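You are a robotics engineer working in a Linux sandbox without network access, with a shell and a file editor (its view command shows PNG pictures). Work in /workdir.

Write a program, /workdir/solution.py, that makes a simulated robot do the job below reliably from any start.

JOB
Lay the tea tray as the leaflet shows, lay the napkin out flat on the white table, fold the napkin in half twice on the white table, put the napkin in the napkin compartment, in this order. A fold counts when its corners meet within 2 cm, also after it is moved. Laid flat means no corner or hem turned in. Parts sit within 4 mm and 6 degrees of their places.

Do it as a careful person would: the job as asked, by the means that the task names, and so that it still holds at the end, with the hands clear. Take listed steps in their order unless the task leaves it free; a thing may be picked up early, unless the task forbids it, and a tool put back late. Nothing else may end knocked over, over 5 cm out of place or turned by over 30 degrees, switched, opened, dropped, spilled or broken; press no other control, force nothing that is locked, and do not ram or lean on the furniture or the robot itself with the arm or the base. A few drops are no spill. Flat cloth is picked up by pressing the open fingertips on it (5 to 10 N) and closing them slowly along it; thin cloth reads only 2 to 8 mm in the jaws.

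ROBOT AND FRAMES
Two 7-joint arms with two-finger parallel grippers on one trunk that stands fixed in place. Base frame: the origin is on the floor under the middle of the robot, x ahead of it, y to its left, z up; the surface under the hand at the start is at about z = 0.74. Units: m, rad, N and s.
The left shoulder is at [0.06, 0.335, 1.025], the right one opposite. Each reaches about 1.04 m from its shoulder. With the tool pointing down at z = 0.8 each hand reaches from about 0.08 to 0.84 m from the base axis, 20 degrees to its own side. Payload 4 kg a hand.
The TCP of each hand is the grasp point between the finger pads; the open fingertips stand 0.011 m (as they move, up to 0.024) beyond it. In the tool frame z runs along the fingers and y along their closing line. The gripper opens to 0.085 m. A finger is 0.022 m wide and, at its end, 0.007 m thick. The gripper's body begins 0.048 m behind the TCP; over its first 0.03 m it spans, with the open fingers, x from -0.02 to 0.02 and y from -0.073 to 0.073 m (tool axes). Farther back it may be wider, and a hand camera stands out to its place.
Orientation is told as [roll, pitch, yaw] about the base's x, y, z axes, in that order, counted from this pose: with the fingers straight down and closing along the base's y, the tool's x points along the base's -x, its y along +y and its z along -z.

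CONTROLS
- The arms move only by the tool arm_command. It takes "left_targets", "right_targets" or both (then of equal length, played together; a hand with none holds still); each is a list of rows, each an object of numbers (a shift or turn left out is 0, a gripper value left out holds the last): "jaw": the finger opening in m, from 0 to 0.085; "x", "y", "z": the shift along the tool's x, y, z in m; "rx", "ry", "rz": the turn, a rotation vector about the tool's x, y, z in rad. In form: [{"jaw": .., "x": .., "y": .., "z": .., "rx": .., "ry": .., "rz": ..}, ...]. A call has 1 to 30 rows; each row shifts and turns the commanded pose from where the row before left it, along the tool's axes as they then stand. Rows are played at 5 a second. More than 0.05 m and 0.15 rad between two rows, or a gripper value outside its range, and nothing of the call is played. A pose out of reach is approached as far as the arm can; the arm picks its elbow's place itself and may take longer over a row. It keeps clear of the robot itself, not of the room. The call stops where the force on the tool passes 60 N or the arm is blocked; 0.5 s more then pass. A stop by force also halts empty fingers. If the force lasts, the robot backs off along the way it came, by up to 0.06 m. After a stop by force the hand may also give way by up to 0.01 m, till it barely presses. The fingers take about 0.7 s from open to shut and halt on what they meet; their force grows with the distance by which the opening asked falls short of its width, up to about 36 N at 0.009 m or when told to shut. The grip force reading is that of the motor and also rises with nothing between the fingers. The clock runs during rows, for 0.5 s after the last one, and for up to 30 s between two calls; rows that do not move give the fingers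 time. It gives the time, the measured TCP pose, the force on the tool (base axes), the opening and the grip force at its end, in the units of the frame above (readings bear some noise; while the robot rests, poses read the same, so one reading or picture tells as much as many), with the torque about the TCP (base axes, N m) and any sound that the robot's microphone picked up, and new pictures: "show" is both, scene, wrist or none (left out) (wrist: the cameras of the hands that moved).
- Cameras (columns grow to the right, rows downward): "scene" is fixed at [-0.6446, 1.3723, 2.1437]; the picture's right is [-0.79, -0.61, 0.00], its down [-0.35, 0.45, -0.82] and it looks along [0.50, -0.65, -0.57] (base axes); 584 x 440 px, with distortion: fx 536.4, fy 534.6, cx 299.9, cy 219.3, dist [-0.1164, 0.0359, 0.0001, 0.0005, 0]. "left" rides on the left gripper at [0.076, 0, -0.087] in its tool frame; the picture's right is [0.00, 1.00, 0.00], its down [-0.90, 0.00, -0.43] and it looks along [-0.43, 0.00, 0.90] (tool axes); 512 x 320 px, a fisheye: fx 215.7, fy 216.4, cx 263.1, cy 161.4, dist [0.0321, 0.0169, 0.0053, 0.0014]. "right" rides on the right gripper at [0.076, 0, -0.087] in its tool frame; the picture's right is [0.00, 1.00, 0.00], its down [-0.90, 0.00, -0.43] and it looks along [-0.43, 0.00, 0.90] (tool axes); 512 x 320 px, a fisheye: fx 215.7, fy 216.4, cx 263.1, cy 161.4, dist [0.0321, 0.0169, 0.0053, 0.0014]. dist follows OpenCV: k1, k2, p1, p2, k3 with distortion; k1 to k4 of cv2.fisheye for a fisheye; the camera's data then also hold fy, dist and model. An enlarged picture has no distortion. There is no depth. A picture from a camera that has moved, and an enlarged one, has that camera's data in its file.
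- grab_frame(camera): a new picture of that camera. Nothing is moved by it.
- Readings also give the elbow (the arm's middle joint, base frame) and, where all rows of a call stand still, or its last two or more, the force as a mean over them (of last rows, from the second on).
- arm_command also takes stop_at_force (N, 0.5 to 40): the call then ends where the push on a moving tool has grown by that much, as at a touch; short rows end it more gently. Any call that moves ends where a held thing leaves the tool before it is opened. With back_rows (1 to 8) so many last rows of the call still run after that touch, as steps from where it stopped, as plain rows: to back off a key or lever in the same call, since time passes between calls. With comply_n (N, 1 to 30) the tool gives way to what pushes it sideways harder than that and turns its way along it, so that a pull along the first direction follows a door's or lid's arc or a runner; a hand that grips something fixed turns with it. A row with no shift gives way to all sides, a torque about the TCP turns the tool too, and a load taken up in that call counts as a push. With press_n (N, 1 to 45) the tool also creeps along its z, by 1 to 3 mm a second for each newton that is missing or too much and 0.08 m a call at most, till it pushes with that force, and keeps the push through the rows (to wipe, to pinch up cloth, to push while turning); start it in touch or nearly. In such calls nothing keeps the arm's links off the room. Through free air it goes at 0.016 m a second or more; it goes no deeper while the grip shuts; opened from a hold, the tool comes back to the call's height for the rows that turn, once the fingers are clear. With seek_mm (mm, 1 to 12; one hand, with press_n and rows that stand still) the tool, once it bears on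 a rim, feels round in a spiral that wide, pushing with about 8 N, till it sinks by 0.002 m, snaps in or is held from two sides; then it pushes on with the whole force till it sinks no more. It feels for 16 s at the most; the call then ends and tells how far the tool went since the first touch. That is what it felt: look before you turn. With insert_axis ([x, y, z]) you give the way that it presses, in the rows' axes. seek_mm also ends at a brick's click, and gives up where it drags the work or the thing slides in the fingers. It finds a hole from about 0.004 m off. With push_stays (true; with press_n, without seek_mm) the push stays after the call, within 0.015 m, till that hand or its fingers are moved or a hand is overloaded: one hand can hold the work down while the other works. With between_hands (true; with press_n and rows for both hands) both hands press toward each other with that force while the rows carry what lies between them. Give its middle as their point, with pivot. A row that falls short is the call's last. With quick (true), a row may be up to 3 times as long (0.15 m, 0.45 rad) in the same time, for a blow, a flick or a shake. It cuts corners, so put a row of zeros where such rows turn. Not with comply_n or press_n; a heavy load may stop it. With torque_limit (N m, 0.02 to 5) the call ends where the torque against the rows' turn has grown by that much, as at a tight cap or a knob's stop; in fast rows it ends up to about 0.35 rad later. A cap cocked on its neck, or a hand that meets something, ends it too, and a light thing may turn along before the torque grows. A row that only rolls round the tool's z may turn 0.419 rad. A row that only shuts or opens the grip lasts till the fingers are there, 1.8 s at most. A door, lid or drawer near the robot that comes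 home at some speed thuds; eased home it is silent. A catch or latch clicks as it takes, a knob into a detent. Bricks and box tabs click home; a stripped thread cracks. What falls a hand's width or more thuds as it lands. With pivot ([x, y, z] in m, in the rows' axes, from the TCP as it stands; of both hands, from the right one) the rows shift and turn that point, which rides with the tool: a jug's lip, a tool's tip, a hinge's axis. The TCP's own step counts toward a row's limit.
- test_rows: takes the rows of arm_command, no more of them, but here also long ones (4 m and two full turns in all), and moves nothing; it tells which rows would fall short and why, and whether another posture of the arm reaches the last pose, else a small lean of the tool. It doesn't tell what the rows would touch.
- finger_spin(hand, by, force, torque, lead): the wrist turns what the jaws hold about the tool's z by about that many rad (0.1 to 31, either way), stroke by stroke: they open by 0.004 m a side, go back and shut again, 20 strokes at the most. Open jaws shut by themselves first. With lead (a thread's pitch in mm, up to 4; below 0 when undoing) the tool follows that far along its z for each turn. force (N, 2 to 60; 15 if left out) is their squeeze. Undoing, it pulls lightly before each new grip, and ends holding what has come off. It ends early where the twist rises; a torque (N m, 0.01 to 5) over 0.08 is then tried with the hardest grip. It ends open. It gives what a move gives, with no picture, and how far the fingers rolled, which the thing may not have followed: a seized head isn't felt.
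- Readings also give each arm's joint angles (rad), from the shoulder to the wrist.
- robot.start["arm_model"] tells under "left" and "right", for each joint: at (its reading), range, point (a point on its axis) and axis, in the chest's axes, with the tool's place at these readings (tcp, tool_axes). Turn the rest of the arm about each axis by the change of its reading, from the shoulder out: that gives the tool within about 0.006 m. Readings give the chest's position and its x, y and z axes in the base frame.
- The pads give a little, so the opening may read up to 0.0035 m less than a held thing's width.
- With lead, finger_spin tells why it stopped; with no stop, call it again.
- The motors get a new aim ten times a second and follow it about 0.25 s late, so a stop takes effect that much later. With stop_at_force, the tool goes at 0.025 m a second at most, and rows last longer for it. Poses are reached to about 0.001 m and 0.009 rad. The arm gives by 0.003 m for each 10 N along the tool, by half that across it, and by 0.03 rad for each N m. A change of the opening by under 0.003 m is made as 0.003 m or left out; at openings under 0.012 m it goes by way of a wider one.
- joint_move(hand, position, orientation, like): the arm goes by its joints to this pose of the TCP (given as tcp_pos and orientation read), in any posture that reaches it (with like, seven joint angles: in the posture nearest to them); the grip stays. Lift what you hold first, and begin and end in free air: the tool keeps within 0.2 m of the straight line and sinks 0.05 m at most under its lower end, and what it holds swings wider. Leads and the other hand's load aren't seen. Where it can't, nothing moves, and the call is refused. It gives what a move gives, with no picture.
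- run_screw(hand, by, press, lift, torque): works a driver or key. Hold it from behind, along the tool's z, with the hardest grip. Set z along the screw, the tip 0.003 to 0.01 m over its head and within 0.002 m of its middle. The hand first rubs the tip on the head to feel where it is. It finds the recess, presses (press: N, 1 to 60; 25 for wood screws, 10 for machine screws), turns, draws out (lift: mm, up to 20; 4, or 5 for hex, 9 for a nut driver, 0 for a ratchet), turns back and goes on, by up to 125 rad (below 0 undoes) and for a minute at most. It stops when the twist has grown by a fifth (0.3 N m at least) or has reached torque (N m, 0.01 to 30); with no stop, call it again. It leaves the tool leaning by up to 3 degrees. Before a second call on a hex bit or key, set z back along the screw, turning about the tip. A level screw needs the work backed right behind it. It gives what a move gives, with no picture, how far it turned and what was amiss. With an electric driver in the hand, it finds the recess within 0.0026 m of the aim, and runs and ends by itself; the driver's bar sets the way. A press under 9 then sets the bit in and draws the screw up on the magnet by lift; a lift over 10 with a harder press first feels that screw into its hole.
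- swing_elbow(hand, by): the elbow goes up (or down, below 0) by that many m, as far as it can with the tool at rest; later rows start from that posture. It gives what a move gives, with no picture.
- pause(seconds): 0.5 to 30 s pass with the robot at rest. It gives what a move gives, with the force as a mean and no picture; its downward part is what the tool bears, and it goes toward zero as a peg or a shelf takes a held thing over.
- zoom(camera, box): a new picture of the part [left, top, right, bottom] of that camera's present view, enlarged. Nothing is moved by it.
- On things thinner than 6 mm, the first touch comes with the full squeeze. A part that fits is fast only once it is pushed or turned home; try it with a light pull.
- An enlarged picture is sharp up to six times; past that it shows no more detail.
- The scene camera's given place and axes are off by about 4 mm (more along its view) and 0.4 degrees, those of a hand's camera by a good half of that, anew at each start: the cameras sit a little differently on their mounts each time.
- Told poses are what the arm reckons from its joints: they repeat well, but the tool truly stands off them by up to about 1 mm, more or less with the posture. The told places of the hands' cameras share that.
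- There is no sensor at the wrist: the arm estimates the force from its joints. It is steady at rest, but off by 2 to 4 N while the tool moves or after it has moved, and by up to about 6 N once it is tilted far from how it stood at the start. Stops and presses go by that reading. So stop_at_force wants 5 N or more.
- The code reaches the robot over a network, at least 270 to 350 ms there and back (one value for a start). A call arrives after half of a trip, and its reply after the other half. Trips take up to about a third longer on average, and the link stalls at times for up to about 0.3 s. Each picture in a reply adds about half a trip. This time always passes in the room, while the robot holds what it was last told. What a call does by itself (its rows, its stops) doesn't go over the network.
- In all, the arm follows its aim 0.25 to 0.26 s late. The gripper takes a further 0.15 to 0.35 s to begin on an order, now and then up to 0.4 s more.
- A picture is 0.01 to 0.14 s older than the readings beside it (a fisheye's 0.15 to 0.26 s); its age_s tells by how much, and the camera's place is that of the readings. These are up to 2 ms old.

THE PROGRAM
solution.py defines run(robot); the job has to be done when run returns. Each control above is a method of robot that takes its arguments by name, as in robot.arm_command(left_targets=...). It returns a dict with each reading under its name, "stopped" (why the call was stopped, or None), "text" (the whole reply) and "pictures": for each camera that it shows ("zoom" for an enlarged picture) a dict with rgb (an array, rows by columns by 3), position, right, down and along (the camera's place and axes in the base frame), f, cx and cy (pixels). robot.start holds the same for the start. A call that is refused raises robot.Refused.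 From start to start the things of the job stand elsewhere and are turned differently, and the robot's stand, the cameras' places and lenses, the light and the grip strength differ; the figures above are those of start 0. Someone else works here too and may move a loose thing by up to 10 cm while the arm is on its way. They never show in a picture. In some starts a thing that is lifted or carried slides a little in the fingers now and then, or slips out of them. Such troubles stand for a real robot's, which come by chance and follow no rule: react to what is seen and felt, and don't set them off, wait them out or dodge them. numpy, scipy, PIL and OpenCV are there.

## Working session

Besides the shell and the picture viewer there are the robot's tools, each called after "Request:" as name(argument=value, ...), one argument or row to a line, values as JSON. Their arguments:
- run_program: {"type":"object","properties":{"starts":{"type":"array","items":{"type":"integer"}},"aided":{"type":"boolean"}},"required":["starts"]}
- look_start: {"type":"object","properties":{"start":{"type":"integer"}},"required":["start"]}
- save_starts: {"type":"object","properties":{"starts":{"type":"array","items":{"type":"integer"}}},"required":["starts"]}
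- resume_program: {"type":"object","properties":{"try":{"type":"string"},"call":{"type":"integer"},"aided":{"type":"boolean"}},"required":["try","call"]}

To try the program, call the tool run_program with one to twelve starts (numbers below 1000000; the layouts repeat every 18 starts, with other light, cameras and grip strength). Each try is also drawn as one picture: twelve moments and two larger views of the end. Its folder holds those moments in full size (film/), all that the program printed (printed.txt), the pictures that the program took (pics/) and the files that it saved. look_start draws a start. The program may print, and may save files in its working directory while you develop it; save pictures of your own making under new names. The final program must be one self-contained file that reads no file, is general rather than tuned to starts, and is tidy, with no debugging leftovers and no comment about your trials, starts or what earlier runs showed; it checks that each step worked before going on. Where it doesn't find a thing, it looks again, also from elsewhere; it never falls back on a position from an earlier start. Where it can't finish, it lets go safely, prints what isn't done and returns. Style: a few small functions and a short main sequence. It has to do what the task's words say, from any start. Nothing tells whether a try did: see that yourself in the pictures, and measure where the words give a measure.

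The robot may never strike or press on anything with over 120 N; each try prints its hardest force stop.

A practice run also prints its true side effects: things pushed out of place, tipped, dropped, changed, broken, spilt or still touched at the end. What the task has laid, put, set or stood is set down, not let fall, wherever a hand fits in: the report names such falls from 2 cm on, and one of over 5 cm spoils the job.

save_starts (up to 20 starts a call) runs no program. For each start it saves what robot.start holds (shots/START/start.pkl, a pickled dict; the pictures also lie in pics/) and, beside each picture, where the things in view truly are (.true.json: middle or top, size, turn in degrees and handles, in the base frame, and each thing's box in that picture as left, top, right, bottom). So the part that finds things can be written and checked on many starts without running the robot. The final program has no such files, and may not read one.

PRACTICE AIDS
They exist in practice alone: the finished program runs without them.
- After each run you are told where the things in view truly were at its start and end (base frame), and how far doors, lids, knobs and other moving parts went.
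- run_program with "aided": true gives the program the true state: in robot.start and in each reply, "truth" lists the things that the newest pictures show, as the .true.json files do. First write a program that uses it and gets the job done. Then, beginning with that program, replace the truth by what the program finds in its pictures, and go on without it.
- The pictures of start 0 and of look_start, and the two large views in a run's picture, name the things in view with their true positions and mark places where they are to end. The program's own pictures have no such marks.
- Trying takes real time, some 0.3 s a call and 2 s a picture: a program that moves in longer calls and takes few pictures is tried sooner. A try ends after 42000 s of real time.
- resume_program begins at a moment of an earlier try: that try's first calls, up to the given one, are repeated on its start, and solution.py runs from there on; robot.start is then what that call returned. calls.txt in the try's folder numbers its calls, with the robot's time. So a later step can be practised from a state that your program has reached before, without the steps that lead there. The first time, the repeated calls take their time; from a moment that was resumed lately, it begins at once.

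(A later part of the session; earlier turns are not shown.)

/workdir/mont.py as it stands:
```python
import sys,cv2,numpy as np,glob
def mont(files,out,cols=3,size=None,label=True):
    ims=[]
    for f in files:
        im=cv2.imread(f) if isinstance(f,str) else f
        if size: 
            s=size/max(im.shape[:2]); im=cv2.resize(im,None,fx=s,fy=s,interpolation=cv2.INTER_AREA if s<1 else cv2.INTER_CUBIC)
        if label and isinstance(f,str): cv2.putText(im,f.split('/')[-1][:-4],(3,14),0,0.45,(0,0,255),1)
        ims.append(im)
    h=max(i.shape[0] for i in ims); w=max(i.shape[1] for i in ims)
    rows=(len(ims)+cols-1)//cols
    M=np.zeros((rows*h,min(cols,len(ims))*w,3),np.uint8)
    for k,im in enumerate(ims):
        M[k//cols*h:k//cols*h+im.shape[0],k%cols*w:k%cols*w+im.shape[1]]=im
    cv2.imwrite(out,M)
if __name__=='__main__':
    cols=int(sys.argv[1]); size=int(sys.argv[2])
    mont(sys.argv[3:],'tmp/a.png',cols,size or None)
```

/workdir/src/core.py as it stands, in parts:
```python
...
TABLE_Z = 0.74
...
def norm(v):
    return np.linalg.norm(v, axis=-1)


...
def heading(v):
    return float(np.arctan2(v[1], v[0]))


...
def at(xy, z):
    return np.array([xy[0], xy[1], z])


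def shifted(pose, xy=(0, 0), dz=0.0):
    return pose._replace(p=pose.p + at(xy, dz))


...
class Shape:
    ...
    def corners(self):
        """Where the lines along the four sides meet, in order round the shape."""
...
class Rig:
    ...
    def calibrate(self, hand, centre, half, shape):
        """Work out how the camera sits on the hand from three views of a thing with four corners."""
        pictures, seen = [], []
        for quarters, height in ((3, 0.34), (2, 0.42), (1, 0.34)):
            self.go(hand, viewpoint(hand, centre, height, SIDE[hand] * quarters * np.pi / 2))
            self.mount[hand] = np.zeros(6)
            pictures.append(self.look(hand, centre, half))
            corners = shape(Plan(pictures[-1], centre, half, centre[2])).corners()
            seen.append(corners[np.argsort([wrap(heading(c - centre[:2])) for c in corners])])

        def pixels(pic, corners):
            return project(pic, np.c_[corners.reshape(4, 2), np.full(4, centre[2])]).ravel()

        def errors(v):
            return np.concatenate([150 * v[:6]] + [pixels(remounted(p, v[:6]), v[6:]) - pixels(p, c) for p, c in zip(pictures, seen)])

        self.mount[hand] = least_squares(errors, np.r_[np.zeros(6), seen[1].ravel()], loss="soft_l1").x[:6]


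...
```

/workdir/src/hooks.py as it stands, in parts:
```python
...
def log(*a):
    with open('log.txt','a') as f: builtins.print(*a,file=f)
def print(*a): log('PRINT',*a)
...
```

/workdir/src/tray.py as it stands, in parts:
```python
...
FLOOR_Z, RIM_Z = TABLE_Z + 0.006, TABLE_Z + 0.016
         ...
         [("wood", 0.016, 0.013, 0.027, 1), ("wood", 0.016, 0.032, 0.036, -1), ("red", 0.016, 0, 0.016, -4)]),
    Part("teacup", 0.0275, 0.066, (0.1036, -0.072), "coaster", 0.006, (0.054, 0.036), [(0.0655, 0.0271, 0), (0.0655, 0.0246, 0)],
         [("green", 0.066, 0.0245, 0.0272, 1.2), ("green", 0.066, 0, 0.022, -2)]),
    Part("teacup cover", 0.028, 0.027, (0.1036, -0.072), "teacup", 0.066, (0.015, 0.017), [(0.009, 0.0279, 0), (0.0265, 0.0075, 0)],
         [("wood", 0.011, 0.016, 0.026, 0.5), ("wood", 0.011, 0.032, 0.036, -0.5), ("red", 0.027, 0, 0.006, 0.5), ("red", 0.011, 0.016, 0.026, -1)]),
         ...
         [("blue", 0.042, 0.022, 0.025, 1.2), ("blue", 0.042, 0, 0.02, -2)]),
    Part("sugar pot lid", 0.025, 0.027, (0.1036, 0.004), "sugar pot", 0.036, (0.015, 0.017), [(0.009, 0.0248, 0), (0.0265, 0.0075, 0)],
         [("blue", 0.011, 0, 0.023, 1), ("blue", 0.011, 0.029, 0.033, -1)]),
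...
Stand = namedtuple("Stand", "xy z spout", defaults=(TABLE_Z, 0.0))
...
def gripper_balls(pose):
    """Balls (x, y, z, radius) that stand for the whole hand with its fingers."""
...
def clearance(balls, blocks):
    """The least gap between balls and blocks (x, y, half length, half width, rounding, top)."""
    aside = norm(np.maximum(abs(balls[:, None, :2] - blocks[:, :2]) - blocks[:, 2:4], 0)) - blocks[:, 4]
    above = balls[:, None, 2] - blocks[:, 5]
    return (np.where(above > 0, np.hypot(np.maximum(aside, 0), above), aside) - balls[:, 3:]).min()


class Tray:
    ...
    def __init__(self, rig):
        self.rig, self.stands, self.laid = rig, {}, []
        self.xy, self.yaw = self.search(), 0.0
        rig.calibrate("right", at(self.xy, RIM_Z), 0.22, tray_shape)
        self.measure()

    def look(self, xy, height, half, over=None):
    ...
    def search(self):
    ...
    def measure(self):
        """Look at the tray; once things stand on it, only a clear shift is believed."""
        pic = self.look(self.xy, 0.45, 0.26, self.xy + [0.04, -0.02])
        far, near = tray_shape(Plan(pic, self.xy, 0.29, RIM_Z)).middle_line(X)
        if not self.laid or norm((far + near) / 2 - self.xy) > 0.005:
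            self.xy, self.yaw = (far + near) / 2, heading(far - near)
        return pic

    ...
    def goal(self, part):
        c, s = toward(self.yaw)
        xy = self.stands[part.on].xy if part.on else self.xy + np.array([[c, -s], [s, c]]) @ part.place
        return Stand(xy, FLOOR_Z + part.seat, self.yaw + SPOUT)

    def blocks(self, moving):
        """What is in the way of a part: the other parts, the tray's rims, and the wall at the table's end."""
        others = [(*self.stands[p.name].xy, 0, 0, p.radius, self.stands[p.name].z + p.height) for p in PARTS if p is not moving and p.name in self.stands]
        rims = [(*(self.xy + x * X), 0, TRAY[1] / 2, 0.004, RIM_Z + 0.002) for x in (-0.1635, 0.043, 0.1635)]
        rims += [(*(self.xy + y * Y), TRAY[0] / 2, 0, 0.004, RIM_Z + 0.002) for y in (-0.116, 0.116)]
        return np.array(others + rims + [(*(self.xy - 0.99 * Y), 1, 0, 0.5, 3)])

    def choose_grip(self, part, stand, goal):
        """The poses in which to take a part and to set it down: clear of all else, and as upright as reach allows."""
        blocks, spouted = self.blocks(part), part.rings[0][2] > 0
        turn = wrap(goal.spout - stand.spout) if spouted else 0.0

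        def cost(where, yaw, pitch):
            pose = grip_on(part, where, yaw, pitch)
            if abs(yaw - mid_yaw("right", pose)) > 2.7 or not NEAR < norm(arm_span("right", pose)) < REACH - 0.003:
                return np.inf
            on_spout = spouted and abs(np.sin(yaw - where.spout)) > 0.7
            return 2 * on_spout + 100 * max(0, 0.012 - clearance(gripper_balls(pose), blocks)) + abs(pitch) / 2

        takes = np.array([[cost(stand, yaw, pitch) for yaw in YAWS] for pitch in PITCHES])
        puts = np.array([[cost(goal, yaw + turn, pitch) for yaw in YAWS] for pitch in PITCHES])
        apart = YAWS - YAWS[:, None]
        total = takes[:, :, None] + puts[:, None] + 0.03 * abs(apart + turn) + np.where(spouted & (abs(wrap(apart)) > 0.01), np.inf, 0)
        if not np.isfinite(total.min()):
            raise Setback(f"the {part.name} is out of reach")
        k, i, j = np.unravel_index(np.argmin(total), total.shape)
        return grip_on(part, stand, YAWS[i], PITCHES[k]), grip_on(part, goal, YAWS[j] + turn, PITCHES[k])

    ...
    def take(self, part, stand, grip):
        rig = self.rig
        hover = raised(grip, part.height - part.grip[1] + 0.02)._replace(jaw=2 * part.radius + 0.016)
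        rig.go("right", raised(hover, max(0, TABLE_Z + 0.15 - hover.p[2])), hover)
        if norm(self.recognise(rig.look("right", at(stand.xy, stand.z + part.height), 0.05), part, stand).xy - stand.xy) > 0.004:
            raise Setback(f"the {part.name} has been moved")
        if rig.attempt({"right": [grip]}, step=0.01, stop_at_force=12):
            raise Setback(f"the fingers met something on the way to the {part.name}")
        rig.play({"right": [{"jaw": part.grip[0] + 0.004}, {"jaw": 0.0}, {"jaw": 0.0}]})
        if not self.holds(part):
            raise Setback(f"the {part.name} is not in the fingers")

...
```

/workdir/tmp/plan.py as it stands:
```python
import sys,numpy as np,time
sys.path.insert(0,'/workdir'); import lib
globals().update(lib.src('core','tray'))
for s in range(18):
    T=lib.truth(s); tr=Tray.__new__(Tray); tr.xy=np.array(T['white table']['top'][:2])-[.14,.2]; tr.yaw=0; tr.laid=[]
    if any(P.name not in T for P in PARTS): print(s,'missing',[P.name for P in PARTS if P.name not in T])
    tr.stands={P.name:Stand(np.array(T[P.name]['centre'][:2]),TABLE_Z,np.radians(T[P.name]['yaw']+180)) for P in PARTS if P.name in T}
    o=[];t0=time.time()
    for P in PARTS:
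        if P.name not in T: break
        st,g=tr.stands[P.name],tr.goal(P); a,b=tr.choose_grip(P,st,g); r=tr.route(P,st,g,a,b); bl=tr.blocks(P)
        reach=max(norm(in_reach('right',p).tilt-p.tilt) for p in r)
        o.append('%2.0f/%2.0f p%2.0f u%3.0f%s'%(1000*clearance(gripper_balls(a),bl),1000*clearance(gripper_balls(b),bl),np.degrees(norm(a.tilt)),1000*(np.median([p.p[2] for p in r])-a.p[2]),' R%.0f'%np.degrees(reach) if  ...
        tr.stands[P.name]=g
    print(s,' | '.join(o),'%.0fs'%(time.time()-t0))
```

Request:
run_program(
  starts=[2,9,12,15],
  aided=true,
)

```text
start 2: the program ran to its end; ended at 288 s after 128 calls; force stops 0; side effects: none; picture: runs/035_start2/film.png
truly, at the start (base frame, m): coaster middle [0.547, -0.357, 0.748], turned -9.0 degrees; teacup middle [0.65, -0.443, 0.773], turned 155.0 degrees; teacup cover middle [0.483, -0.519, 0.753], turned 31.0 degrees; sugar pot middle [0.875, -0.331, 0.761], turned -6.0 degrees; sugar pot lid middle [0.605, -0.556, 0.753], turned -175.0 degrees; creamer middle [0.759, -0.413, 0.766], turned -24.0 degrees; napkin middle [0.585, 0.082, 0.758], its own corners [[0.624, 0.098, 0.741], [0.577, 0.166, 0.744], [0.513, 0.071, 0.763], [0.655, 0.009, 0.741]], 23% lying open; white table top [0.695, 0.02, 0.74], turned 90.0 degrees; napkin compartment top [0.495, -0.18, 0.746], turned -90.0 degrees; tea tray middle [0.555, -0.18, 0.749], turned -90.0 degrees; leaflet middle [0.891, -0.06, 0.873], turned -80.0 degrees
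truly, at the end (base frame, m): coaster middle [0.661, -0.252, 0.754], turned -9.0 degrees; teacup middle [0.663, -0.252, 0.788], turned 154.0 degrees; teacup cover middle [0.663, -0.252, 0.828], turned 31.0 degrees; sugar pot middle [0.659, -0.176, 0.767], turned -12.0 degrees; sugar pot lid middle [0.659, -0.177, 0.795], turned -175.0 degrees; creamer middle [0.659, -0.107, 0.772], turned -90.0 degrees; napkin middle [0.585, 0.082, 0.758], its own corners [[0.624, 0.098, 0.741], [0.577, 0.166, 0.744], [0.513, 0.071, 0.763], [0.655, 0.009, 0.741]], 23% lying open; white table top [0.695, 0.02, 0.74], turned 90.0 degrees; napkin compartment top [0.495, -0.18, 0.746], turned -90.0 degrees; tea tray middle [0.555, -0.18, 0.749], turned -90.0 degrees; leaflet middle [0.903, -0.053, 0.873], turned -77.0 degrees

start 9: the program ran to its end; ended at 300 s after 139 calls; force stops 0; side effects: none; picture: runs/035_start9/film.png
truly, at the start (base frame, m): coaster middle [0.509, -0.327, 0.748], turned -88.0 degrees; teacup middle [0.65, -0.315, 0.773], turned -100.0 degrees; teacup cover middle [0.425, -0.523, 0.753], turned -146.0 degrees; sugar pot middle [0.548, -0.449, 0.761], turned -147.0 degrees; sugar pot lid middle [0.751, -0.512, 0.753], turned 20.0 degrees; creamer middle [0.893, -0.309, 0.766], turned 158.0 degrees; napkin middle [0.536, 0.14, 0.758], its own corners [[0.586, 0.166, 0.741], [0.542, 0.241, 0.741], [0.456, 0.149, 0.741], [0.618, 0.098, 0.741]], 25% lying open; white table top [0.745, 0.07, 0.74], turned 90.0 degrees; napkin compartment top [0.545, -0.13, 0.746], turned -90.0 degrees; tea tray middle [0.605, -0.13, 0.749], turned -90.0 degrees
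truly, at the end (base frame, m): coaster middle [0.71, -0.203, 0.754], turned -87.0 degrees; teacup middle [0.711, -0.203, 0.788], turned -100.0 degrees; teacup cover middle [0.711, -0.202, 0.828], turned -145.0 degrees; sugar pot middle [0.711, -0.125, 0.767], turned -148.0 degrees; sugar pot lid middle [0.711, -0.126, 0.795], turned 24.0 degrees; creamer middle [0.71, -0.057, 0.772], turned -90.0 degrees; napkin middle [0.536, 0.14, 0.758], its own corners [[0.586, 0.166, 0.741], [0.542, 0.241, 0.741], [0.456, 0.149, 0.741], [0.618, 0.098, 0.741]], 25% lying open; white table top [0.745, 0.07, 0.74], turned 90.0 degrees; napkin compartment top [0.545, -0.13, 0.746], turned -90.0 degrees; tea tray middle [0.605, -0.13, 0.749], turned -90.0 degrees; leaflet middle [0.92, -0.017, 0.873], turned -98.0 degrees

start 12: the program ran to its end; ended at 290 s after 126 calls; force stops 0; side effects: none; picture: runs/035_start12/film.png
truly, at the start (base frame, m): coaster middle [0.543, -0.565, 0.748], turned -109.0 degrees; teacup middle [0.568, -0.47, 0.773], turned 114.0 degrees; teacup cover middle [0.372, -0.51, 0.753], turned 176.0 degrees; sugar pot middle [0.716, -0.43, 0.761], turned 135.0 degrees; sugar pot lid middle [0.648, -0.561, 0.753], turned 82.0 degrees; creamer middle [0.4, -0.396, 0.766], turned -74.0 degrees; napkin middle [0.49, 0.098, 0.764], its own corners [[0.541, 0.122, 0.741], [0.493, 0.183, 0.76], [0.429, 0.166, 0.743], [0.544, 0.082, 0.757]], 21% lying open; white table top [0.645, -0.03, 0.74], turned 90.0 degrees; napkin compartment top [0.445, -0.23, 0.746], turned -90.0 degrees; tea tray middle [0.505, -0.23, 0.749], turned -90.0 degrees; leaflet middle [0.842, -0.164, 0.873], turned -93.0 degrees
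truly, at the end (base frame, m): coaster middle [0.61, -0.3, 0.754], turned -108.0 degrees; teacup middle [0.61, -0.301, 0.788], turned 114.0 degrees; teacup cover middle [0.611, -0.3, 0.828], turned 177.0 degrees; sugar pot middle [0.609, -0.227, 0.767], turned 135.0 degrees; sugar pot lid middle [0.609, -0.227, 0.795], turned 82.0 degrees; creamer middle [0.609, -0.156, 0.772], turned -91.0 degrees; napkin middle [0.49, 0.098, 0.764], its own corners [[0.541, 0.122, 0.741], [0.493, 0.183, 0.76], [0.429, 0.166, 0.743], [0.544, 0.082, 0.757]], 21% lying open; white table top [0.645, -0.03, 0.74], turned 90.0 degrees; napkin compartment top [0.445, -0.23, 0.746], turned -90.0 degrees; tea tray middle [0.505, -0.23, 0.749], turned -90.0 degrees; leaflet middle [0.842, -0.164, 0.873], turned -93.0 degrees

start 15: the program ran to its end; ended at 288 s after 126 calls; force stops 0; side effects: none; picture: runs/035_start15/film.png
truly, at the start (base frame, m): coaster middle [0.424, -0.34, 0.748], turned 112.0 degrees; teacup middle [0.604, -0.312, 0.773], turned -99.0 degrees; teacup cover middle [0.551, -0.484, 0.753], turned 41.0 degrees; sugar pot middle [0.701, -0.327, 0.761], turned -15.0 degrees; sugar pot lid middle [0.701, -0.432, 0.753], turned -28.0 degrees; creamer middle [0.518, -0.314, 0.766], turned 140.0 degrees; napkin middle [0.578, 0.247, 0.758], its own corners [[0.629, 0.278, 0.741], [0.56, 0.322, 0.755], [0.515, 0.309, 0.741], [0.614, 0.235, 0.741]], 20% lying open; white table top [0.695, 0.07, 0.74], turned 90.0 degrees; napkin compartment top [0.495, -0.13, 0.746], turned -90.0 degrees; tea tray middle [0.555, -0.13, 0.749], turned -90.0 degrees; leaflet middle [0.879, 0.001, 0.873], turned -77.0 degrees
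truly, at the end (base frame, m): coaster middle [0.66, -0.201, 0.754], turned 108.0 degrees; teacup middle [0.659, -0.202, 0.788], turned -99.0 degrees; teacup cover middle [0.659, -0.202, 0.828], turned 49.0 degrees; sugar pot middle [0.659, -0.127, 0.767], turned -16.0 degrees; sugar pot lid middle [0.66, -0.126, 0.795], turned -28.0 degrees; creamer middle [0.66, -0.056, 0.772], turned -91.0 degrees; napkin middle [0.578, 0.247, 0.758], its own corners [[0.629, 0.278, 0.741], [0.56, 0.322, 0.755], [0.515, 0.309, 0.741], [0.614, 0.235, 0.741]], 20% lying open; white table top [0.695, 0.07, 0.74], turned 90.0 degrees; napkin compartment top [0.495, -0.13, 0.746], turned -90.0 degrees; tea tray middle [0.555, -0.13, 0.749], turned -90.0 degrees; leaflet middle [0.879, 0.001, 0.873], turned -77.0 degrees
```

```bash
cd /workdir; cut -c1-170 runs/035_start2/log.txt | awk 'NR<=44' ; grep -h -E "PRINT|STOPPED|REACH|TRAY|^end" runs/035_start{9,12,15}/log.txt | grep -v "touch" | cut -c1-150 | sort | uniq -c | sort -rn | head -20; ls runs/035_start2/film | head -20 | tr '\n' ' '
```

```text
TRAY [ 1.1 -1.6] 0.3651133473571131 [2.3 0.4 0.6 1.1 2.1 0.5]
SEE coaster seen-goal [-113.4, -104.9] true-place [-112.0, -105.0] ([0.74, 0.756], 0, -9.0) spout 0.0 True
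  route 14 max up 0.028 clear 0.030 0.010
  holds t 51.5 real 76 | r jaw 57.5 p [0.546, -0.358, 0.762] yaw -290 tilt 0 F [-2, 0, 1]
  put z 0.7680
  STOPPED stopped in row 14 (right hand): the force on the tool changed by as much as was asked; the commanded pose now 
  let go t 60.4 real 95 | r jaw 57.5 p [0.661, -0.253, 0.768] yaw -290 tilt 0 F [-1, 1, 0]
SEE coaster seen-goal [0.7, -0.2] true-place [2.0, 0.0] ([0.746, 0.762], 0, -9.0) spout 90.2 False
SEE teacup seen-goal [-11.0, -191.1] true-place [-9.0, -191.0] ([0.74, 0.806], 0, 155.0) spout 0.0 True
  route 20 max up 0.032 clear 0.066 0.030
  holds t 88.3 real 180 | r jaw 54.5 p [0.649, -0.444, 0.796] yaw -320 tilt 0 F [0, 1, 1]
  put z 0.8076
  STOPPED stopped in row 12 (right hand): the force on the tool changed by as much as was asked; the commanded pose now 
  let go t 97.7 real 210 | r jaw 54.5 p [0.661, -0.253, 0.811] yaw -320 tilt 0 F [-2, 0, 1]
SEE teacup seen-goal [0.8, -0.4] true-place [3.0, 0.0] ([0.755, 0.821], 0, 154.0) spout 90.2 False
SEE teacup cover seen-goal [-178.5, -265.9] true-place [-176.0, -267.0] ([0.74, 0.767], 0, 31.0) spout 0.0 True
  route 22 max up 0.088 clear 0.064 0.011
  holds t 126.5 real 296 | r jaw 15.5 p [0.482, -0.52, 0.781] yaw -320 tilt 0 F [-1, 1, 0]
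  put z 0.8527
  STOPPED stopped in row 15 (right hand): the force on the tool changed by as much as was asked; the commanded pose now 
  let go t 137.6 real 330 | r jaw 15.3 p [0.662, -0.253, 0.852] yaw -320 tilt 0 F [-1, 1, 1]
SEE teacup cover seen-goal [1.5, 0.7] true-place [4.0, 0.0] ([0.814, 0.841], 0, 31.0) spout 90.2 False
SEE sugar pot seen-goal [215.3, -155.1] true-place [216.0, -155.0] ([0.74, 0.782], 0, -6.0) spout 0.0 True
  route 29 max up 0.108 clear 0.054 0.012
  STOPPED stopped in row 3 (right hand): the force on the tool changed by as much as was asked; the commanded pose now l
  let go t 161.8 real 390 | r jaw 66.4 p [0.869, -0.33, 0.806] yaw -200 tilt 20 F [-2, 0, 0]
PRINT Laying the sugar pot: the fingers met something on the way to the sugar pot
SEE sugar pot seen-goal [215.5, -155.4] true-place [216.0, -155.0] ([0.74, 0.782], 0, -6.0) spout 0.0 True
  route 29 max up 0.108 clear 0.054 0.012
  holds t 184.6 real 453 | r jaw 49.6 p [0.868, -0.33, 0.778] yaw -200 tilt 20 F [-2, -1, 0]
  put z 0.7828
  STOPPED stopped in row 15 (right hand): the force on the tool changed by as much as was asked; the commanded pose now 
  let go t 198.3 real 513 | r jaw 49.1 p [0.654, -0.173, 0.784] yaw -210 tilt 20 F [-2, 0, -1]
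SEE sugar pot seen-goal [-0.3, -0.4] true-place [0.0, 0.0] ([0.746, 0.788], 0, -12.0) spout 90.2 False
SEE sugar pot lid seen-goal [-53.9, -379.2] true-place [-54.0, -380.0] ([0.74, 0.767], 0, -175.0) spout 0.0 True
  route 27 max up 0.058 clear 0.023 0.011
  holds t 223.4 real 590 | r jaw 14.4 p [0.606, -0.556, 0.78] yaw -310 tilt 0 F [-1, -1, 0]
  put z 0.8227
  STOPPED stopped in row 15 (right hand): the force on the tool changed by as much as was asked; the commanded pose now 
  let go t 235.2 real 640 | r jaw 14.4 p [0.659, -0.177, 0.821] yaw -310 tilt 0 F [-2, 1, 2]
SEE sugar pot lid seen-goal [-0.1, -0.5] true-place [0.0, -1.0] ([0.781, 0.808], 0, -175.0) spout 90.2 False
SEE creamer seen-goal [99.3, -307.4] true-place [100.0, -307.0] ([0.74, 0.792], 0, -24.0) spout 155.4 True
  route 36 max up 0.108 clear 0.094 0.013
  holds t 264.5 real 705 | r jaw 38.4 p [0.759, -0.414, 0.771] yaw -230 tilt 0 F [-2, 0, 2]
      6   STOPPED stopped in row 15 (right hand): the force on the tool changed by as much as was asked; the commanded pose now 
      5   STOPPED stopped in row 13 (right hand): the force on the tool changed by as much as was asked; the commanded pose now 
      4   STOPPED stopped in row 12 (right hand): the force on the tool changed by as much as was asked; the commanded pose now 
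      3   STOPPED stopped in row 14 (right hand): the force on the tool changed by as much as was asked; the commanded pose now 
      1 end t 299.7 real 789 | l jaw 85.3 p [0.42, 0.5, 1.05] yaw 180 tilt 0 F [2, 0, 0] | r jaw 85.3 p [0.655, -0.081, 0.932] yaw -157 tilt 10 F [-1, 3, -1]
      1 end t 289.3 real 749 | l jaw 85.2 p [0.42, 0.5, 1.05] yaw 180 tilt 0 F [2, 1, 1] | r jaw 85.2 p [0.552, -0.175, 0.931] yaw -162 tilt 10 F [1, 1, -1]
      1 end t 287.6 real 782 | l jaw 85.2 p [0.42, 0.5, 1.048] yaw 180 tilt 0 F [-1, 0, 2] | r jaw 84.9 p [0.604, -0.082, 0.931] yaw -155 tilt 10 F [0, 1, -1]
      1 TRAY [-0.1 -0.9] 0.16108752119030997 [-0.2  2.8  1.5  1.4 -1.  -0.3]
      1 TRAY [ 0.6 -0.2] 0.3241536096442386 [ 0.6  0.7 -0.9 -1.1 -1.4 -0.4]
      1 TRAY [ 0.5 -0.3] 0.06345599066476712 [-1.7  1.5  0.5 -1.9  0.1  0. ]
      1 PRINT Laying the sugar pot lid: the sugar pot lid is not where it was
      1 PRINT Laying the coaster: the coaster is not where it was
      1 PRINT Laying the coaster: the coaster has been moved
      1   STOPPED stopped in row 11 (right hand): the force on the tool changed by as much as was asked; the commanded pose now 
00_0s.png 01_20s.png 02_41s.png 03_62s.png 04_83s.png 05_99s.png 06_121s.png 07_151s.png 08_181s.png 09_214s.png 10_257s.png 11_288s.png 
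```

```bash
cd /workdir; for s in 9 12 15; do grep -B3 -A2 PRINT runs/035_start$s/log.txt | cut -c1-150; echo == $s; done; ls runs/035_start2/pics | tr '\n' ' ' | cut -c1-600
```

```text
SEE sugar pot lid seen-goal [39.8, -386.5] true-place [42.0, -386.0] ([0.74, 0.767], 0, 20.0) spout 0.0 True
  route 29 max up 0.058 clear 0.013 0.011
  let go t 191.7 real 511 | r jaw 66.3 p [0.751, -0.511, 0.812] yaw -270 tilt 4 F [0, 3, 1]
PRINT Laying the sugar pot lid: the sugar pot lid is not where it was
SEE sugar pot lid seen-goal [-16.9, -313.3] true-place [-15.0, -312.0] ([0.74, 0.767], 0, 24.0) spout 0.0 True
  route 25 max up 0.058 clear 0.089 0.011
== 9
SEE coaster seen-goal [-66.0, -263.9] true-place [-66.0, -263.0] ([0.74, 0.756], 0, -109.0) spout 0.0 True
  route 22 max up 0.076 clear 0.026 0.010
  let go t 46.8 real 70 | r jaw 74.4 p [0.544, -0.566, 0.794] yaw -290 tilt 0 F [0, 1, 0]
PRINT Laying the coaster: the coaster has been moved
SEE coaster seen-goal [-66.0, -264.1] true-place [-66.0, -263.0] ([0.74, 0.756], 0, -109.0) spout 0.0 True
  route 22 max up 0.076 clear 0.025 0.010
== 12
SEE coaster seen-goal [-234.6, -139.7] true-place [-235.0, -138.0] ([0.74, 0.756], 0, 112.0) spout 0.0 True
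  route 18 max up 0.060 clear 0.024 0.010
  let go t 52.6 real 76 | r jaw 74.1 p [0.425, -0.343, 0.794] yaw -290 tilt 0 F [-1, 0, 1]
PRINT Laying the coaster: the coaster is not where it was
SEE coaster seen-goal [-266.8, -91.1] true-place [-266.0, -91.0] ([0.74, 0.756], 0, 108.0) spout 0.0 True
  route 17 max up 0.028 clear 0.032 0.010
== 15
000_left.json 000_left.png 000_right.json 000_right.png 000_scene.json 000_scene.png 007_zoom.json 007_zoom.png 010_zoom.json 010_zoom.png 012_zoom.json 012_zoom.png 015_zoom.json 015_zoom.png 017_zoom.json 017_zoom.png 020_zoom.json 020_zoom.png 022_zoom.json 022_zoom.png 025_zoom.json 025_zoom.png 027_zoom.json 027_zoom.png 040_zoom.json 040_zoom.png 042_zoom.json 042_zoom.png 045_zoom.json 045_zoom.png 047_zoom.json 047_zoom.png 050_zoom.json 050_zoom.png 063_zoom.json 063_zoom.png 065_zoom.json 065_zoom.png 068_zoom.json 068_zoom.png 070_zoom.json 070_zoom.png 073_zoom.json 073_zoom.png 08
```

```bash
cd /workdir; P=runs/035_start2/pics; grep -n -E "^ *(9[0-9]|8[6-9])[ :.]" runs/035_start2/calls.txt | cut -c1-90 | head -3; ls $P/*zoom.png | sed -n 21,26p | tr '\n' ' '; python3 mont.py 5 330 $(ls $P/*zoom.png | sed -n 21,24p) $(ls runs/035_start12/pics/*zoom.png | sed -n 9p)
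```

```text
86:86 191.4 s arm_command
87:87 193.4 s arm_command
88:88 194.5 s arm_command
runs/035_start2/pics/086_zoom.png runs/035_start2/pics/089_zoom.png runs/035_start2/pics/091_zoom.png runs/035_start2/pics/093_zoom.png runs/035_start2/pics/099_zoom.png runs/035_start2/pics/102_zoom.png 
```

View /workdir/tmp/a.png

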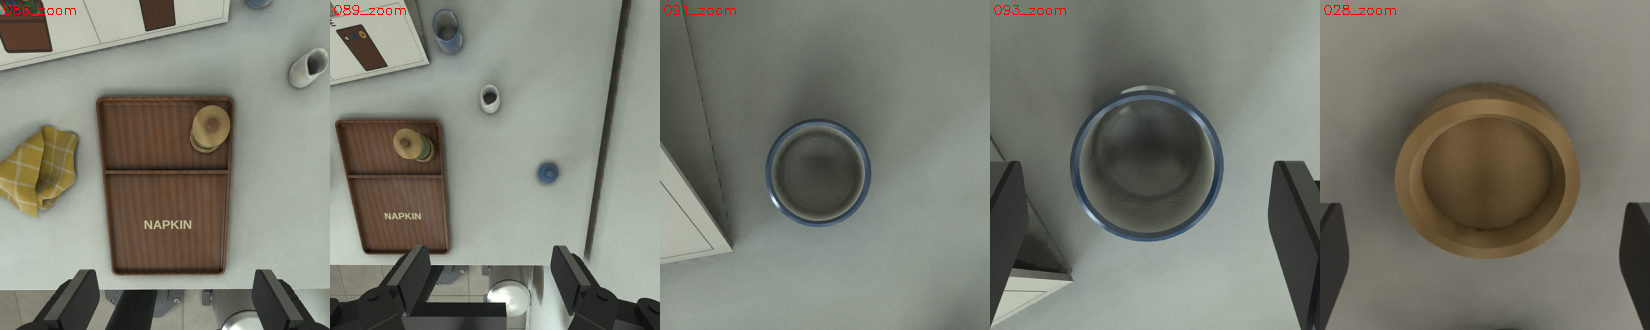

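```bash
cd /workdir; python3 - <<'E'
s=open('src/tray.py').read()
s=s.replace('"coaster", 0.006, (0.054','"coaster", 0.009, (0.054').replace('"teacup", 0.066, (0.015','"teacup", 0.068, (0.015').replace('"sugar pot", 0.036, (0.015','"sugar pot", 0.035, (0.015')
s=s.replace('''        self.xy, self.yaw = self.search(), 0.0
        rig.calibrate("right", at(self.xy, RIM_Z), 0.22, tray_shape)
        self.measure()
''','''        corners = rig.calibrate("right", at(self.search(), RIM_Z), 0.22, tray_shape)
        self.xy, self.yaw = corners.mean(0), heading(corners[1] + corners[2] - corners[0] - corners[3])
''')
s=s.replace('''        """Look at the tray; once things stand on it, only a clear shift is believed."""''','''        """Look whether the tray has been shifted."""''')
s=s.replace("if not self.laid or norm((far + near) / 2 - self.xy) > 0.005:","if norm((far + near) / 2 - self.xy) > 0.005:")
s=s.replace('''        xy = self.stands[part.on].xy if part.on else self.xy + np.array([[c, -s], [s, c]]) @ part.place
        return Stand(xy, FLOOR_Z''','''        xy = self.xy + np.array([[c, -s], [s, c]]) @ part.place
        return Stand((xy + self.stands[part.on].xy) / 2 if part.on else xy, FLOOR_Z''')
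s=s.replace("part, stand).xy - stand.xy) > 0.004:","part, stand).xy - stand.xy) > 0.007:")
s=s.replace('''the tray's rims, and the wall at the table's end."""''','''the tray's rims, the wall at the table's end,
        and the leaflet, which may stand close to the left of a part that lies behind the tray."""''')
s=s.replace('''        return np.array(others + rims + [(*(self.xy - 0.99 * Y), 1, 0, 0.5, 3)])''','''        here = self.stands[moving.name].xy
        leaflet = [(*(here + [0.2, 0.25]), 0.2, 0.2, 0, TABLE_Z + 0.12)] if all(here - self.xy > [0.17, -0.33]) else []
        return np.array(others + rims + leaflet + [(*(self.xy - 0.99 * Y), 1, 0, 0.5, 3)])''')
open('src/tray.py','w').write(s)
s=open('src/core.py').read()
s=s.replace('''        self.mount[hand] = least_squares(errors, np.r_[np.zeros(6), seen[1].ravel()], loss="soft_l1").x[:6]
''','''        best = least_squares(errors, np.r_[np.zeros(6), seen[1].ravel()], loss="soft_l1").x
        self.mount[hand] = best[:6]
        return best[6:].reshape(4, 2)
''').replace('''from three views of a thing with four corners."""''','''from three views of a thing with four corners; tells these, the near right one first."""''')
open('src/core.py','w').write(s)
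E
python3 tmp/plan.py | grep -E "p(1|2|3)[0-9]|R"; for s in 0 1 2 3 4 5 6 7; do echo "== $s"; grep -E "^(DO|FLAT|PRINT|SETBACK|VIEW)" runs/030_start$s/log.txt | sed -E 's/\(\(.open ([0-9.]+).*/o\1/; s/ sides / /; s/misfit//' | cut -c1-75 | awk '/^VIEW/{printf "[%s %s] ",$2,$4; next}{printf "%s; ",substr($0,1,60)}END{print ""}'; done
```

```text
0 30/10 p 4 u 28 | 69/33 p 0 u 28 | 42/10 p 0 u 28 | 12/13 p 4 u 28 | 48/10 p 0 u 28 | 14/13 p24 u 28 1s
2 31/10 p 0 u 28 | 68/33 p 0 u 28 | 63/10 p 0 u 28 | 11/16 p20 u 28 | 22/10 p 0 u 28 | 12/ 9 p24 u 28 1s
3 20/10 p 0 u 36 | 50/33 p 0 u 28 | 78/10 p 0 u 36 | 13/16 p16 u 28 | 41/10 p 0 u 28 | 72/15 p 0 u 28 1s
4 45/10 p 0 u 28 | 48/33 p 0 u 28 | 21/10 p 0 u 28 | 14/17 p 0 u 39 | 37/10 p 0 u 28 | 10/-2 p12 u 28 1s
8 37/10 p 0 u 28 | 16/34 p20 u 28 | 104/10 p 0 u 28 | 12/13 p 4 u 28 | 36/10 p 0 u 28 | 87/19 p 0 u 28 1s
9 49/10 p 0 u 28 | 35/33 p 0 u 28 | 15/10 p 0 u 28 | 103/17 p 0 u 28 | 12/10 p 4 u 28 | -2/ 7 p24 u 28 1s
16 20/10 p 0 u 28 | 22/33 p 0 u 28 | 45/10 p 0 u 28 | 39/17 p 0 u 28 | 61/10 p 0 u 28 | 10/ 7 p32 u 28 1s
== 0
[0 0.22] DO untangle; [1 0.25] [2 0.44] PRINT Spreading the napkin: the left hand has no hold of the; [3 0.45] DO lay_again; [4 0.98] FLAT; [5 0.52] [6 0.27] [7 0.29] 
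== 1
[0 0.25] DO untangle; [1 0.30] [2 0.53] [3 0.79] DO lay_again; PRINT Spreading the napkin: the napkin is out of the right h; [4 0.79] DO lay_again; PRINT Spreading the napkin: the napkin is out of the right h; [5 0.79] DO lay_again; PRINT Spreading the napkin: the napkin is out of the right h; [6 0.79] DO untangle; [7 0.23] [8 0.21] [9 0.27] [10 0.47] [11 0.88] DO lay_again; PRINT Spreading the napkin: the napkin is out of the right h; [12 0.88] DO lay_again; PRINT Spreading the napkin: the napkin is out of the right h; [13 0.88] DO lay_again; PRINT Spreading the napkin: the napkin is out of the right h; SETBACK the napkin would not lie flat; 
== 2
[0 0.24] DO untangle; PRINT Spreading the napkin: the napkin is not in view; [1 0.21] DO untangle; [2 0.23] PRINT Spreading the napkin: the left hand has no hold of the; [3 0.42] DO untangle; [4 0.26] PRINT Spreading the napkin: the left hand has no hold of the; [5 0.46] DO untangle; [6 0.41] [7 0.46] [8 0.47] DO lay_again; [9 0.49] DO lay_again; [10 0.94] DO lay_again; [11 0.97] DO untangle; PRINT Spreading the napkin: the left hand has no hold of the; SETBACK the napkin would not lie flat; 
== 3
[0 0.22] DO untangle; [1 0.24] [2 0.24] [3 0.30] [4 0.64] DO untangle; [5 0.32] [6 0.44] [7 0.93] DO lay_again; PRINT Spreading the napkin: the napkin is out of the right h; [8 0.93] DO lay_again; PRINT Spreading the napkin: the napkin is out of the right h; [9 0.93] DO lay_again; PRINT Spreading the napkin: the napkin is out of the right h; [10 0.93] DO untangle; [11 0.26] [12 0.43] [13 0.92] DO lay_again; [14 0.98] DO lay_again; SETBACK the napkin would not lie flat; 
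== 4
[0 0.25] DO untangle; [1 0.31] [2 0.48] [3 0.86] DO lay_again; [4 0.98] FLAT; [5 0.51] [6 0.27] [7 0.28] 
== 5
[0 0.21] DO untangle; [1 0.04] [2 0.20] [3 0.26] [4 0.49] [5 0.50] DO lay_again; PRINT Spreading the napkin: the right hand has no hold of th; [6 0.50] DO lay_again; [7 0.84] DO lay_again; [8 0.85] DO untangle; [9 0.29] [10 0.44] [11 0.48] [12 0.48] DO untangle; [13 0.27] [14 0.25] [15 0.43] [16 0.98] DO lay_again; [17 1.01] FLAT; [18 0.52] SETBACK stopped in row 3 (right hand): the held thing left t; 
== 6
[0 0.21] DO untangle; [1 0.35] [2 0.40] [3 0.48] [4 0.50] DO lay_again; [5 0.50] DO lay_again; PRINT Spreading the napkin: the napkin is out of the right h; [6 0.50] DO lay_again; PRINT Spreading the napkin: the napkin is out of the right h; [7 0.50] DO untangle; [8 0.25] [9 0.31] [10 0.45] [11 0.45] DO lay_again; [12 0.86] DO lay_again; PRINT Spreading the napkin: the right hand has no hold of th; [13 0.85] DO untangle; [14 0.41] [15 0.43] SETBACK the napkin would not lie flat; 
== 7
[0 0.26] DO untangle; [1 0.39] [2 0.49] [3 1.00] DO lay_again; [4 1.01] DO untangle; [5 0.30] [6 0.49] [7 1.01] DO lay_again; [8 1.02] DO lay_again; [9 1.01] DO untangle; [10 0.27] [11 0.50] [12 1.01] DO lay_again; [13 1.02] DO untangle; [14 0.27] [15 0.51] SETBACK the napkin would not lie flat; 
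```

```bash
cd /workdir; python3 - <<'E'
s=open('src/tray.py').read()
s=s.replace('''the tray's rims, the wall at the table's end,
        and the leaflet, which may stand close to the left of a part that lies behind the tray."""''','''the tray's rims, and the wall at the table's end."""''')
s=s.replace('''        here = self.stands[moving.name].xy
        leaflet = [(*(here + [0.2, 0.25]), 0.2, 0.2, 0, TABLE_Z + 0.12)] if all(here - self.xy > [0.17, -0.33]) else []
        return np.array(others + rims + leaflet + [''','''        return np.array(others + rims + [''')
s=s.replace('''            return 2 * on_spout + 100 * max(0, 0.012 - clearance(gripper_balls(pose), blocks)) + abs(pitch) / 2
''','''            balls = gripper_balls(pose)
            leaflet = np.array([[*(where.xy + [0.2, 0.25]), 0.2, 0.2, 0, TABLE_Z + 0.12]])
            by_leaflet = all(where.xy - self.xy > [0.17, -0.3]) * max(0, 0.012 - clearance(balls, leaflet))
            return 2 * on_spout + 100 * max(0, 0.012 - clearance(balls, blocks)) + 10 * by_leaflet + abs(pitch) / 2
''')
s=s.replace('''clear of all else, and as upright as reach allows."""''','''clear of all else, and as upright as reach allows.
        Behind the tray the leaflet may stand close to a part's left."""''')
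open('src/tray.py','w').write(s)
E
python3 tmp/plan.py | grep -E "p(1|2|3)[0-9]|R"
python3 - <<'E'
import re
for s in range(8):
    L=open(f'/workdir/runs/030_start{s}/log.txt').read().split('\n'); o=[]
    for l in L:
        if l.startswith('DO'): o.append('\n   '+l[3:6])
        elif l.startswith('FLAT'): break
        elif l.startswith('  hold') or l.startswith('  laid'):
            j='/'.join(a+b for a,b in re.findall(r'\| (\w) jaw ([\d.]+)',l))
            if l.startswith('  hold') and (not o or o[-1]!=j): o.append(j)
        elif l.startswith('VIEW'): o.append('[%s]'%l.split()[3])
    print(s,' '.join(x for x in o).replace('\n   ',' ||')[:900])
E
```

```text
2 31/10 p 0 u 28 | 68/33 p 0 u 28 | 63/10 p 0 u 28 | 55/16 p20 u 28 | 22/10 p 0 u 28 | 63/13 p 0 u 28 2s
3 20/10 p 0 u 36 | 50/33 p 0 u 28 | 78/10 p 0 u 36 | 80/14 p12 u 28 | 41/10 p 0 u 28 | 72/15 p 0 u 28 1s
8 37/10 p 0 u 28 | 86/33 p16 u 28 | 104/10 p 0 u 28 | 25/17 p 0 u 28 | 36/10 p 0 u 28 | 87/19 p 0 u 28 1s
9 49/10 p 0 u 28 | 35/33 p 0 u 28 | 15/10 p 0 u 28 | 103/17 p 0 u 28 | 12/10 p 4 u 28 | 73/ 7 p24 u 28 1s
0 [0.22]  ||unt l2.0 [0.25] r2.0 l2.0/r2.0 [0.44] l0.0 [0.45]  ||lay l1.6/r1.6 [0.98]
1 [0.25]  ||unt l2.0 [0.30] r2.0 l2.0/r2.0 [0.53] l1.6 r2.0/l1.6 l1.6/r2.0 [0.79]  ||lay [0.79]  ||lay [0.79]  ||lay [0.79]  ||unt l1.6 [0.23] l2.7 [0.21] l2.0 [0.27] r4.4 l2.0/r4.4 [0.47] l1.6 r4.4/l1.6 [0.88]  ||lay [0.88]  ||lay [0.88]  ||lay
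2 [0.24]  ||unt l3.2 [0.21]  ||unt l2.4 [0.23] l0.8 [0.42]  ||unt l2.0 [0.26] l0.8 [0.46]  ||unt l1.5 [0.41] r1.5 l1.5/r1.5 [0.46] l3.2 r1.5/l3.2 l3.2/r1.5 [0.47]  ||lay l3.2/r1.5 l2.8/r2.0 [0.49]  ||lay l2.0/r1.5 [0.94]  ||lay l2.0/r2.0 [0.97]  ||unt l1.3 l0.8
3 [0.22]  ||unt l2.3 [0.24] l2.0 [0.24] r1.6 l2.0/r1.6 [0.30] l2.0 r1.6/l2.0 l2.3/r1.6 [0.64]  ||unt l2.0 [0.32] r2.7 l2.0/r2.7 [0.44] l1.6 r2.7/l1.6 [0.93]  ||lay [0.93]  ||lay [0.93]  ||lay [0.93]  ||unt l2.0 [0.26] r2.7 l2.0/r2.7 [0.43] l1.6 r2.7/l1.6 l1.6/r2.7 [0.92]  ||lay l2.0/r2.0 [0.98]  ||lay l2.0/r2.0
4 [0.25]  ||unt l2.3 [0.31] r2.0 l2.3/r2.0 [0.48] l1.6 r2.0/l1.6 l1.6/r2.0 [0.86]  ||lay l2.3/r2.0 [0.98]
5 [0.21]  ||unt l2.3 [0.04] l2.0 [0.20] l1.6 [0.26] r4.3 l1.6/r4.0 [0.49] l2.3 r2.3/l2.3 l2.3/r2.3 [0.50]  ||lay l2.0/r0.0 [0.50]  ||lay l2.3/r2.3 [0.84]  ||lay l2.0/r2.3 [0.85]  ||unt l2.3 [0.29] l1.6 [0.44] r2.0 l1.6/r2.0 [0.48] l2.9 r2.0/l2.9 l2.9/r2.0 [0.48]  ||unt l2.0 l1.6 [0.27] l2.3 [0.25] r1.6 l2.3/r1.6 [0.43] l2.0 r1.6/l2.0 [0.98]  ||lay l2.0/r2.0 [1.01]
6 [0.21]  ||unt l8.5 [0.35] l2.0 [0.40] r1.6 l2.0/r1.6 [0.48] l3.6 r1.6/l3.2 [0.50]  ||lay l2.9/r2.0 [0.50]  ||lay [0.50]  ||lay [0.50]  ||unt l2.0 [0.25] l2.0 [0.31] r2.0 l2.0/r2.0 [0.45] l2.9 r2.0/l2.9 l2.9/r2.0 [0.45]  ||lay l2.0/r2.0 [0.86]  ||lay l2.0/r0.0 [0.85]  ||unt l2.0 l1.6 [0.41] r2.0 l1.6/r2.0 [0.43] l3.2 r2.0/l2.3 l2.0/r2.0
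7 [0.26]  ||unt l2.0 [0.39] r2.3 l2.0/r2.3 [0.49] l1.7 r2.3/l1.7 l1.7/r2.3 [1.00]  ||lay l2.0/r2.0 [1.01]  ||unt l2.0 [0.30] r2.0 l2.0/r2.0 [0.49] l2.3 r2.0/l2.0 l2.3/r2.3 [1.01]  ||lay l2.0/r2.0 [1.02]  ||lay l2.3/r2.0 [1.01]  ||unt l2.0 [0.27] r1.7 l2.0/r1.7 [0.50] l1.7 r1.7/l1.7 [1.01]  ||lay l2.0/r2.0 [1.02]  ||unt l2.0 [0.27] r1.7 l2.0/r1.7 [0.51] l2.0 r1.7/l2.0
```

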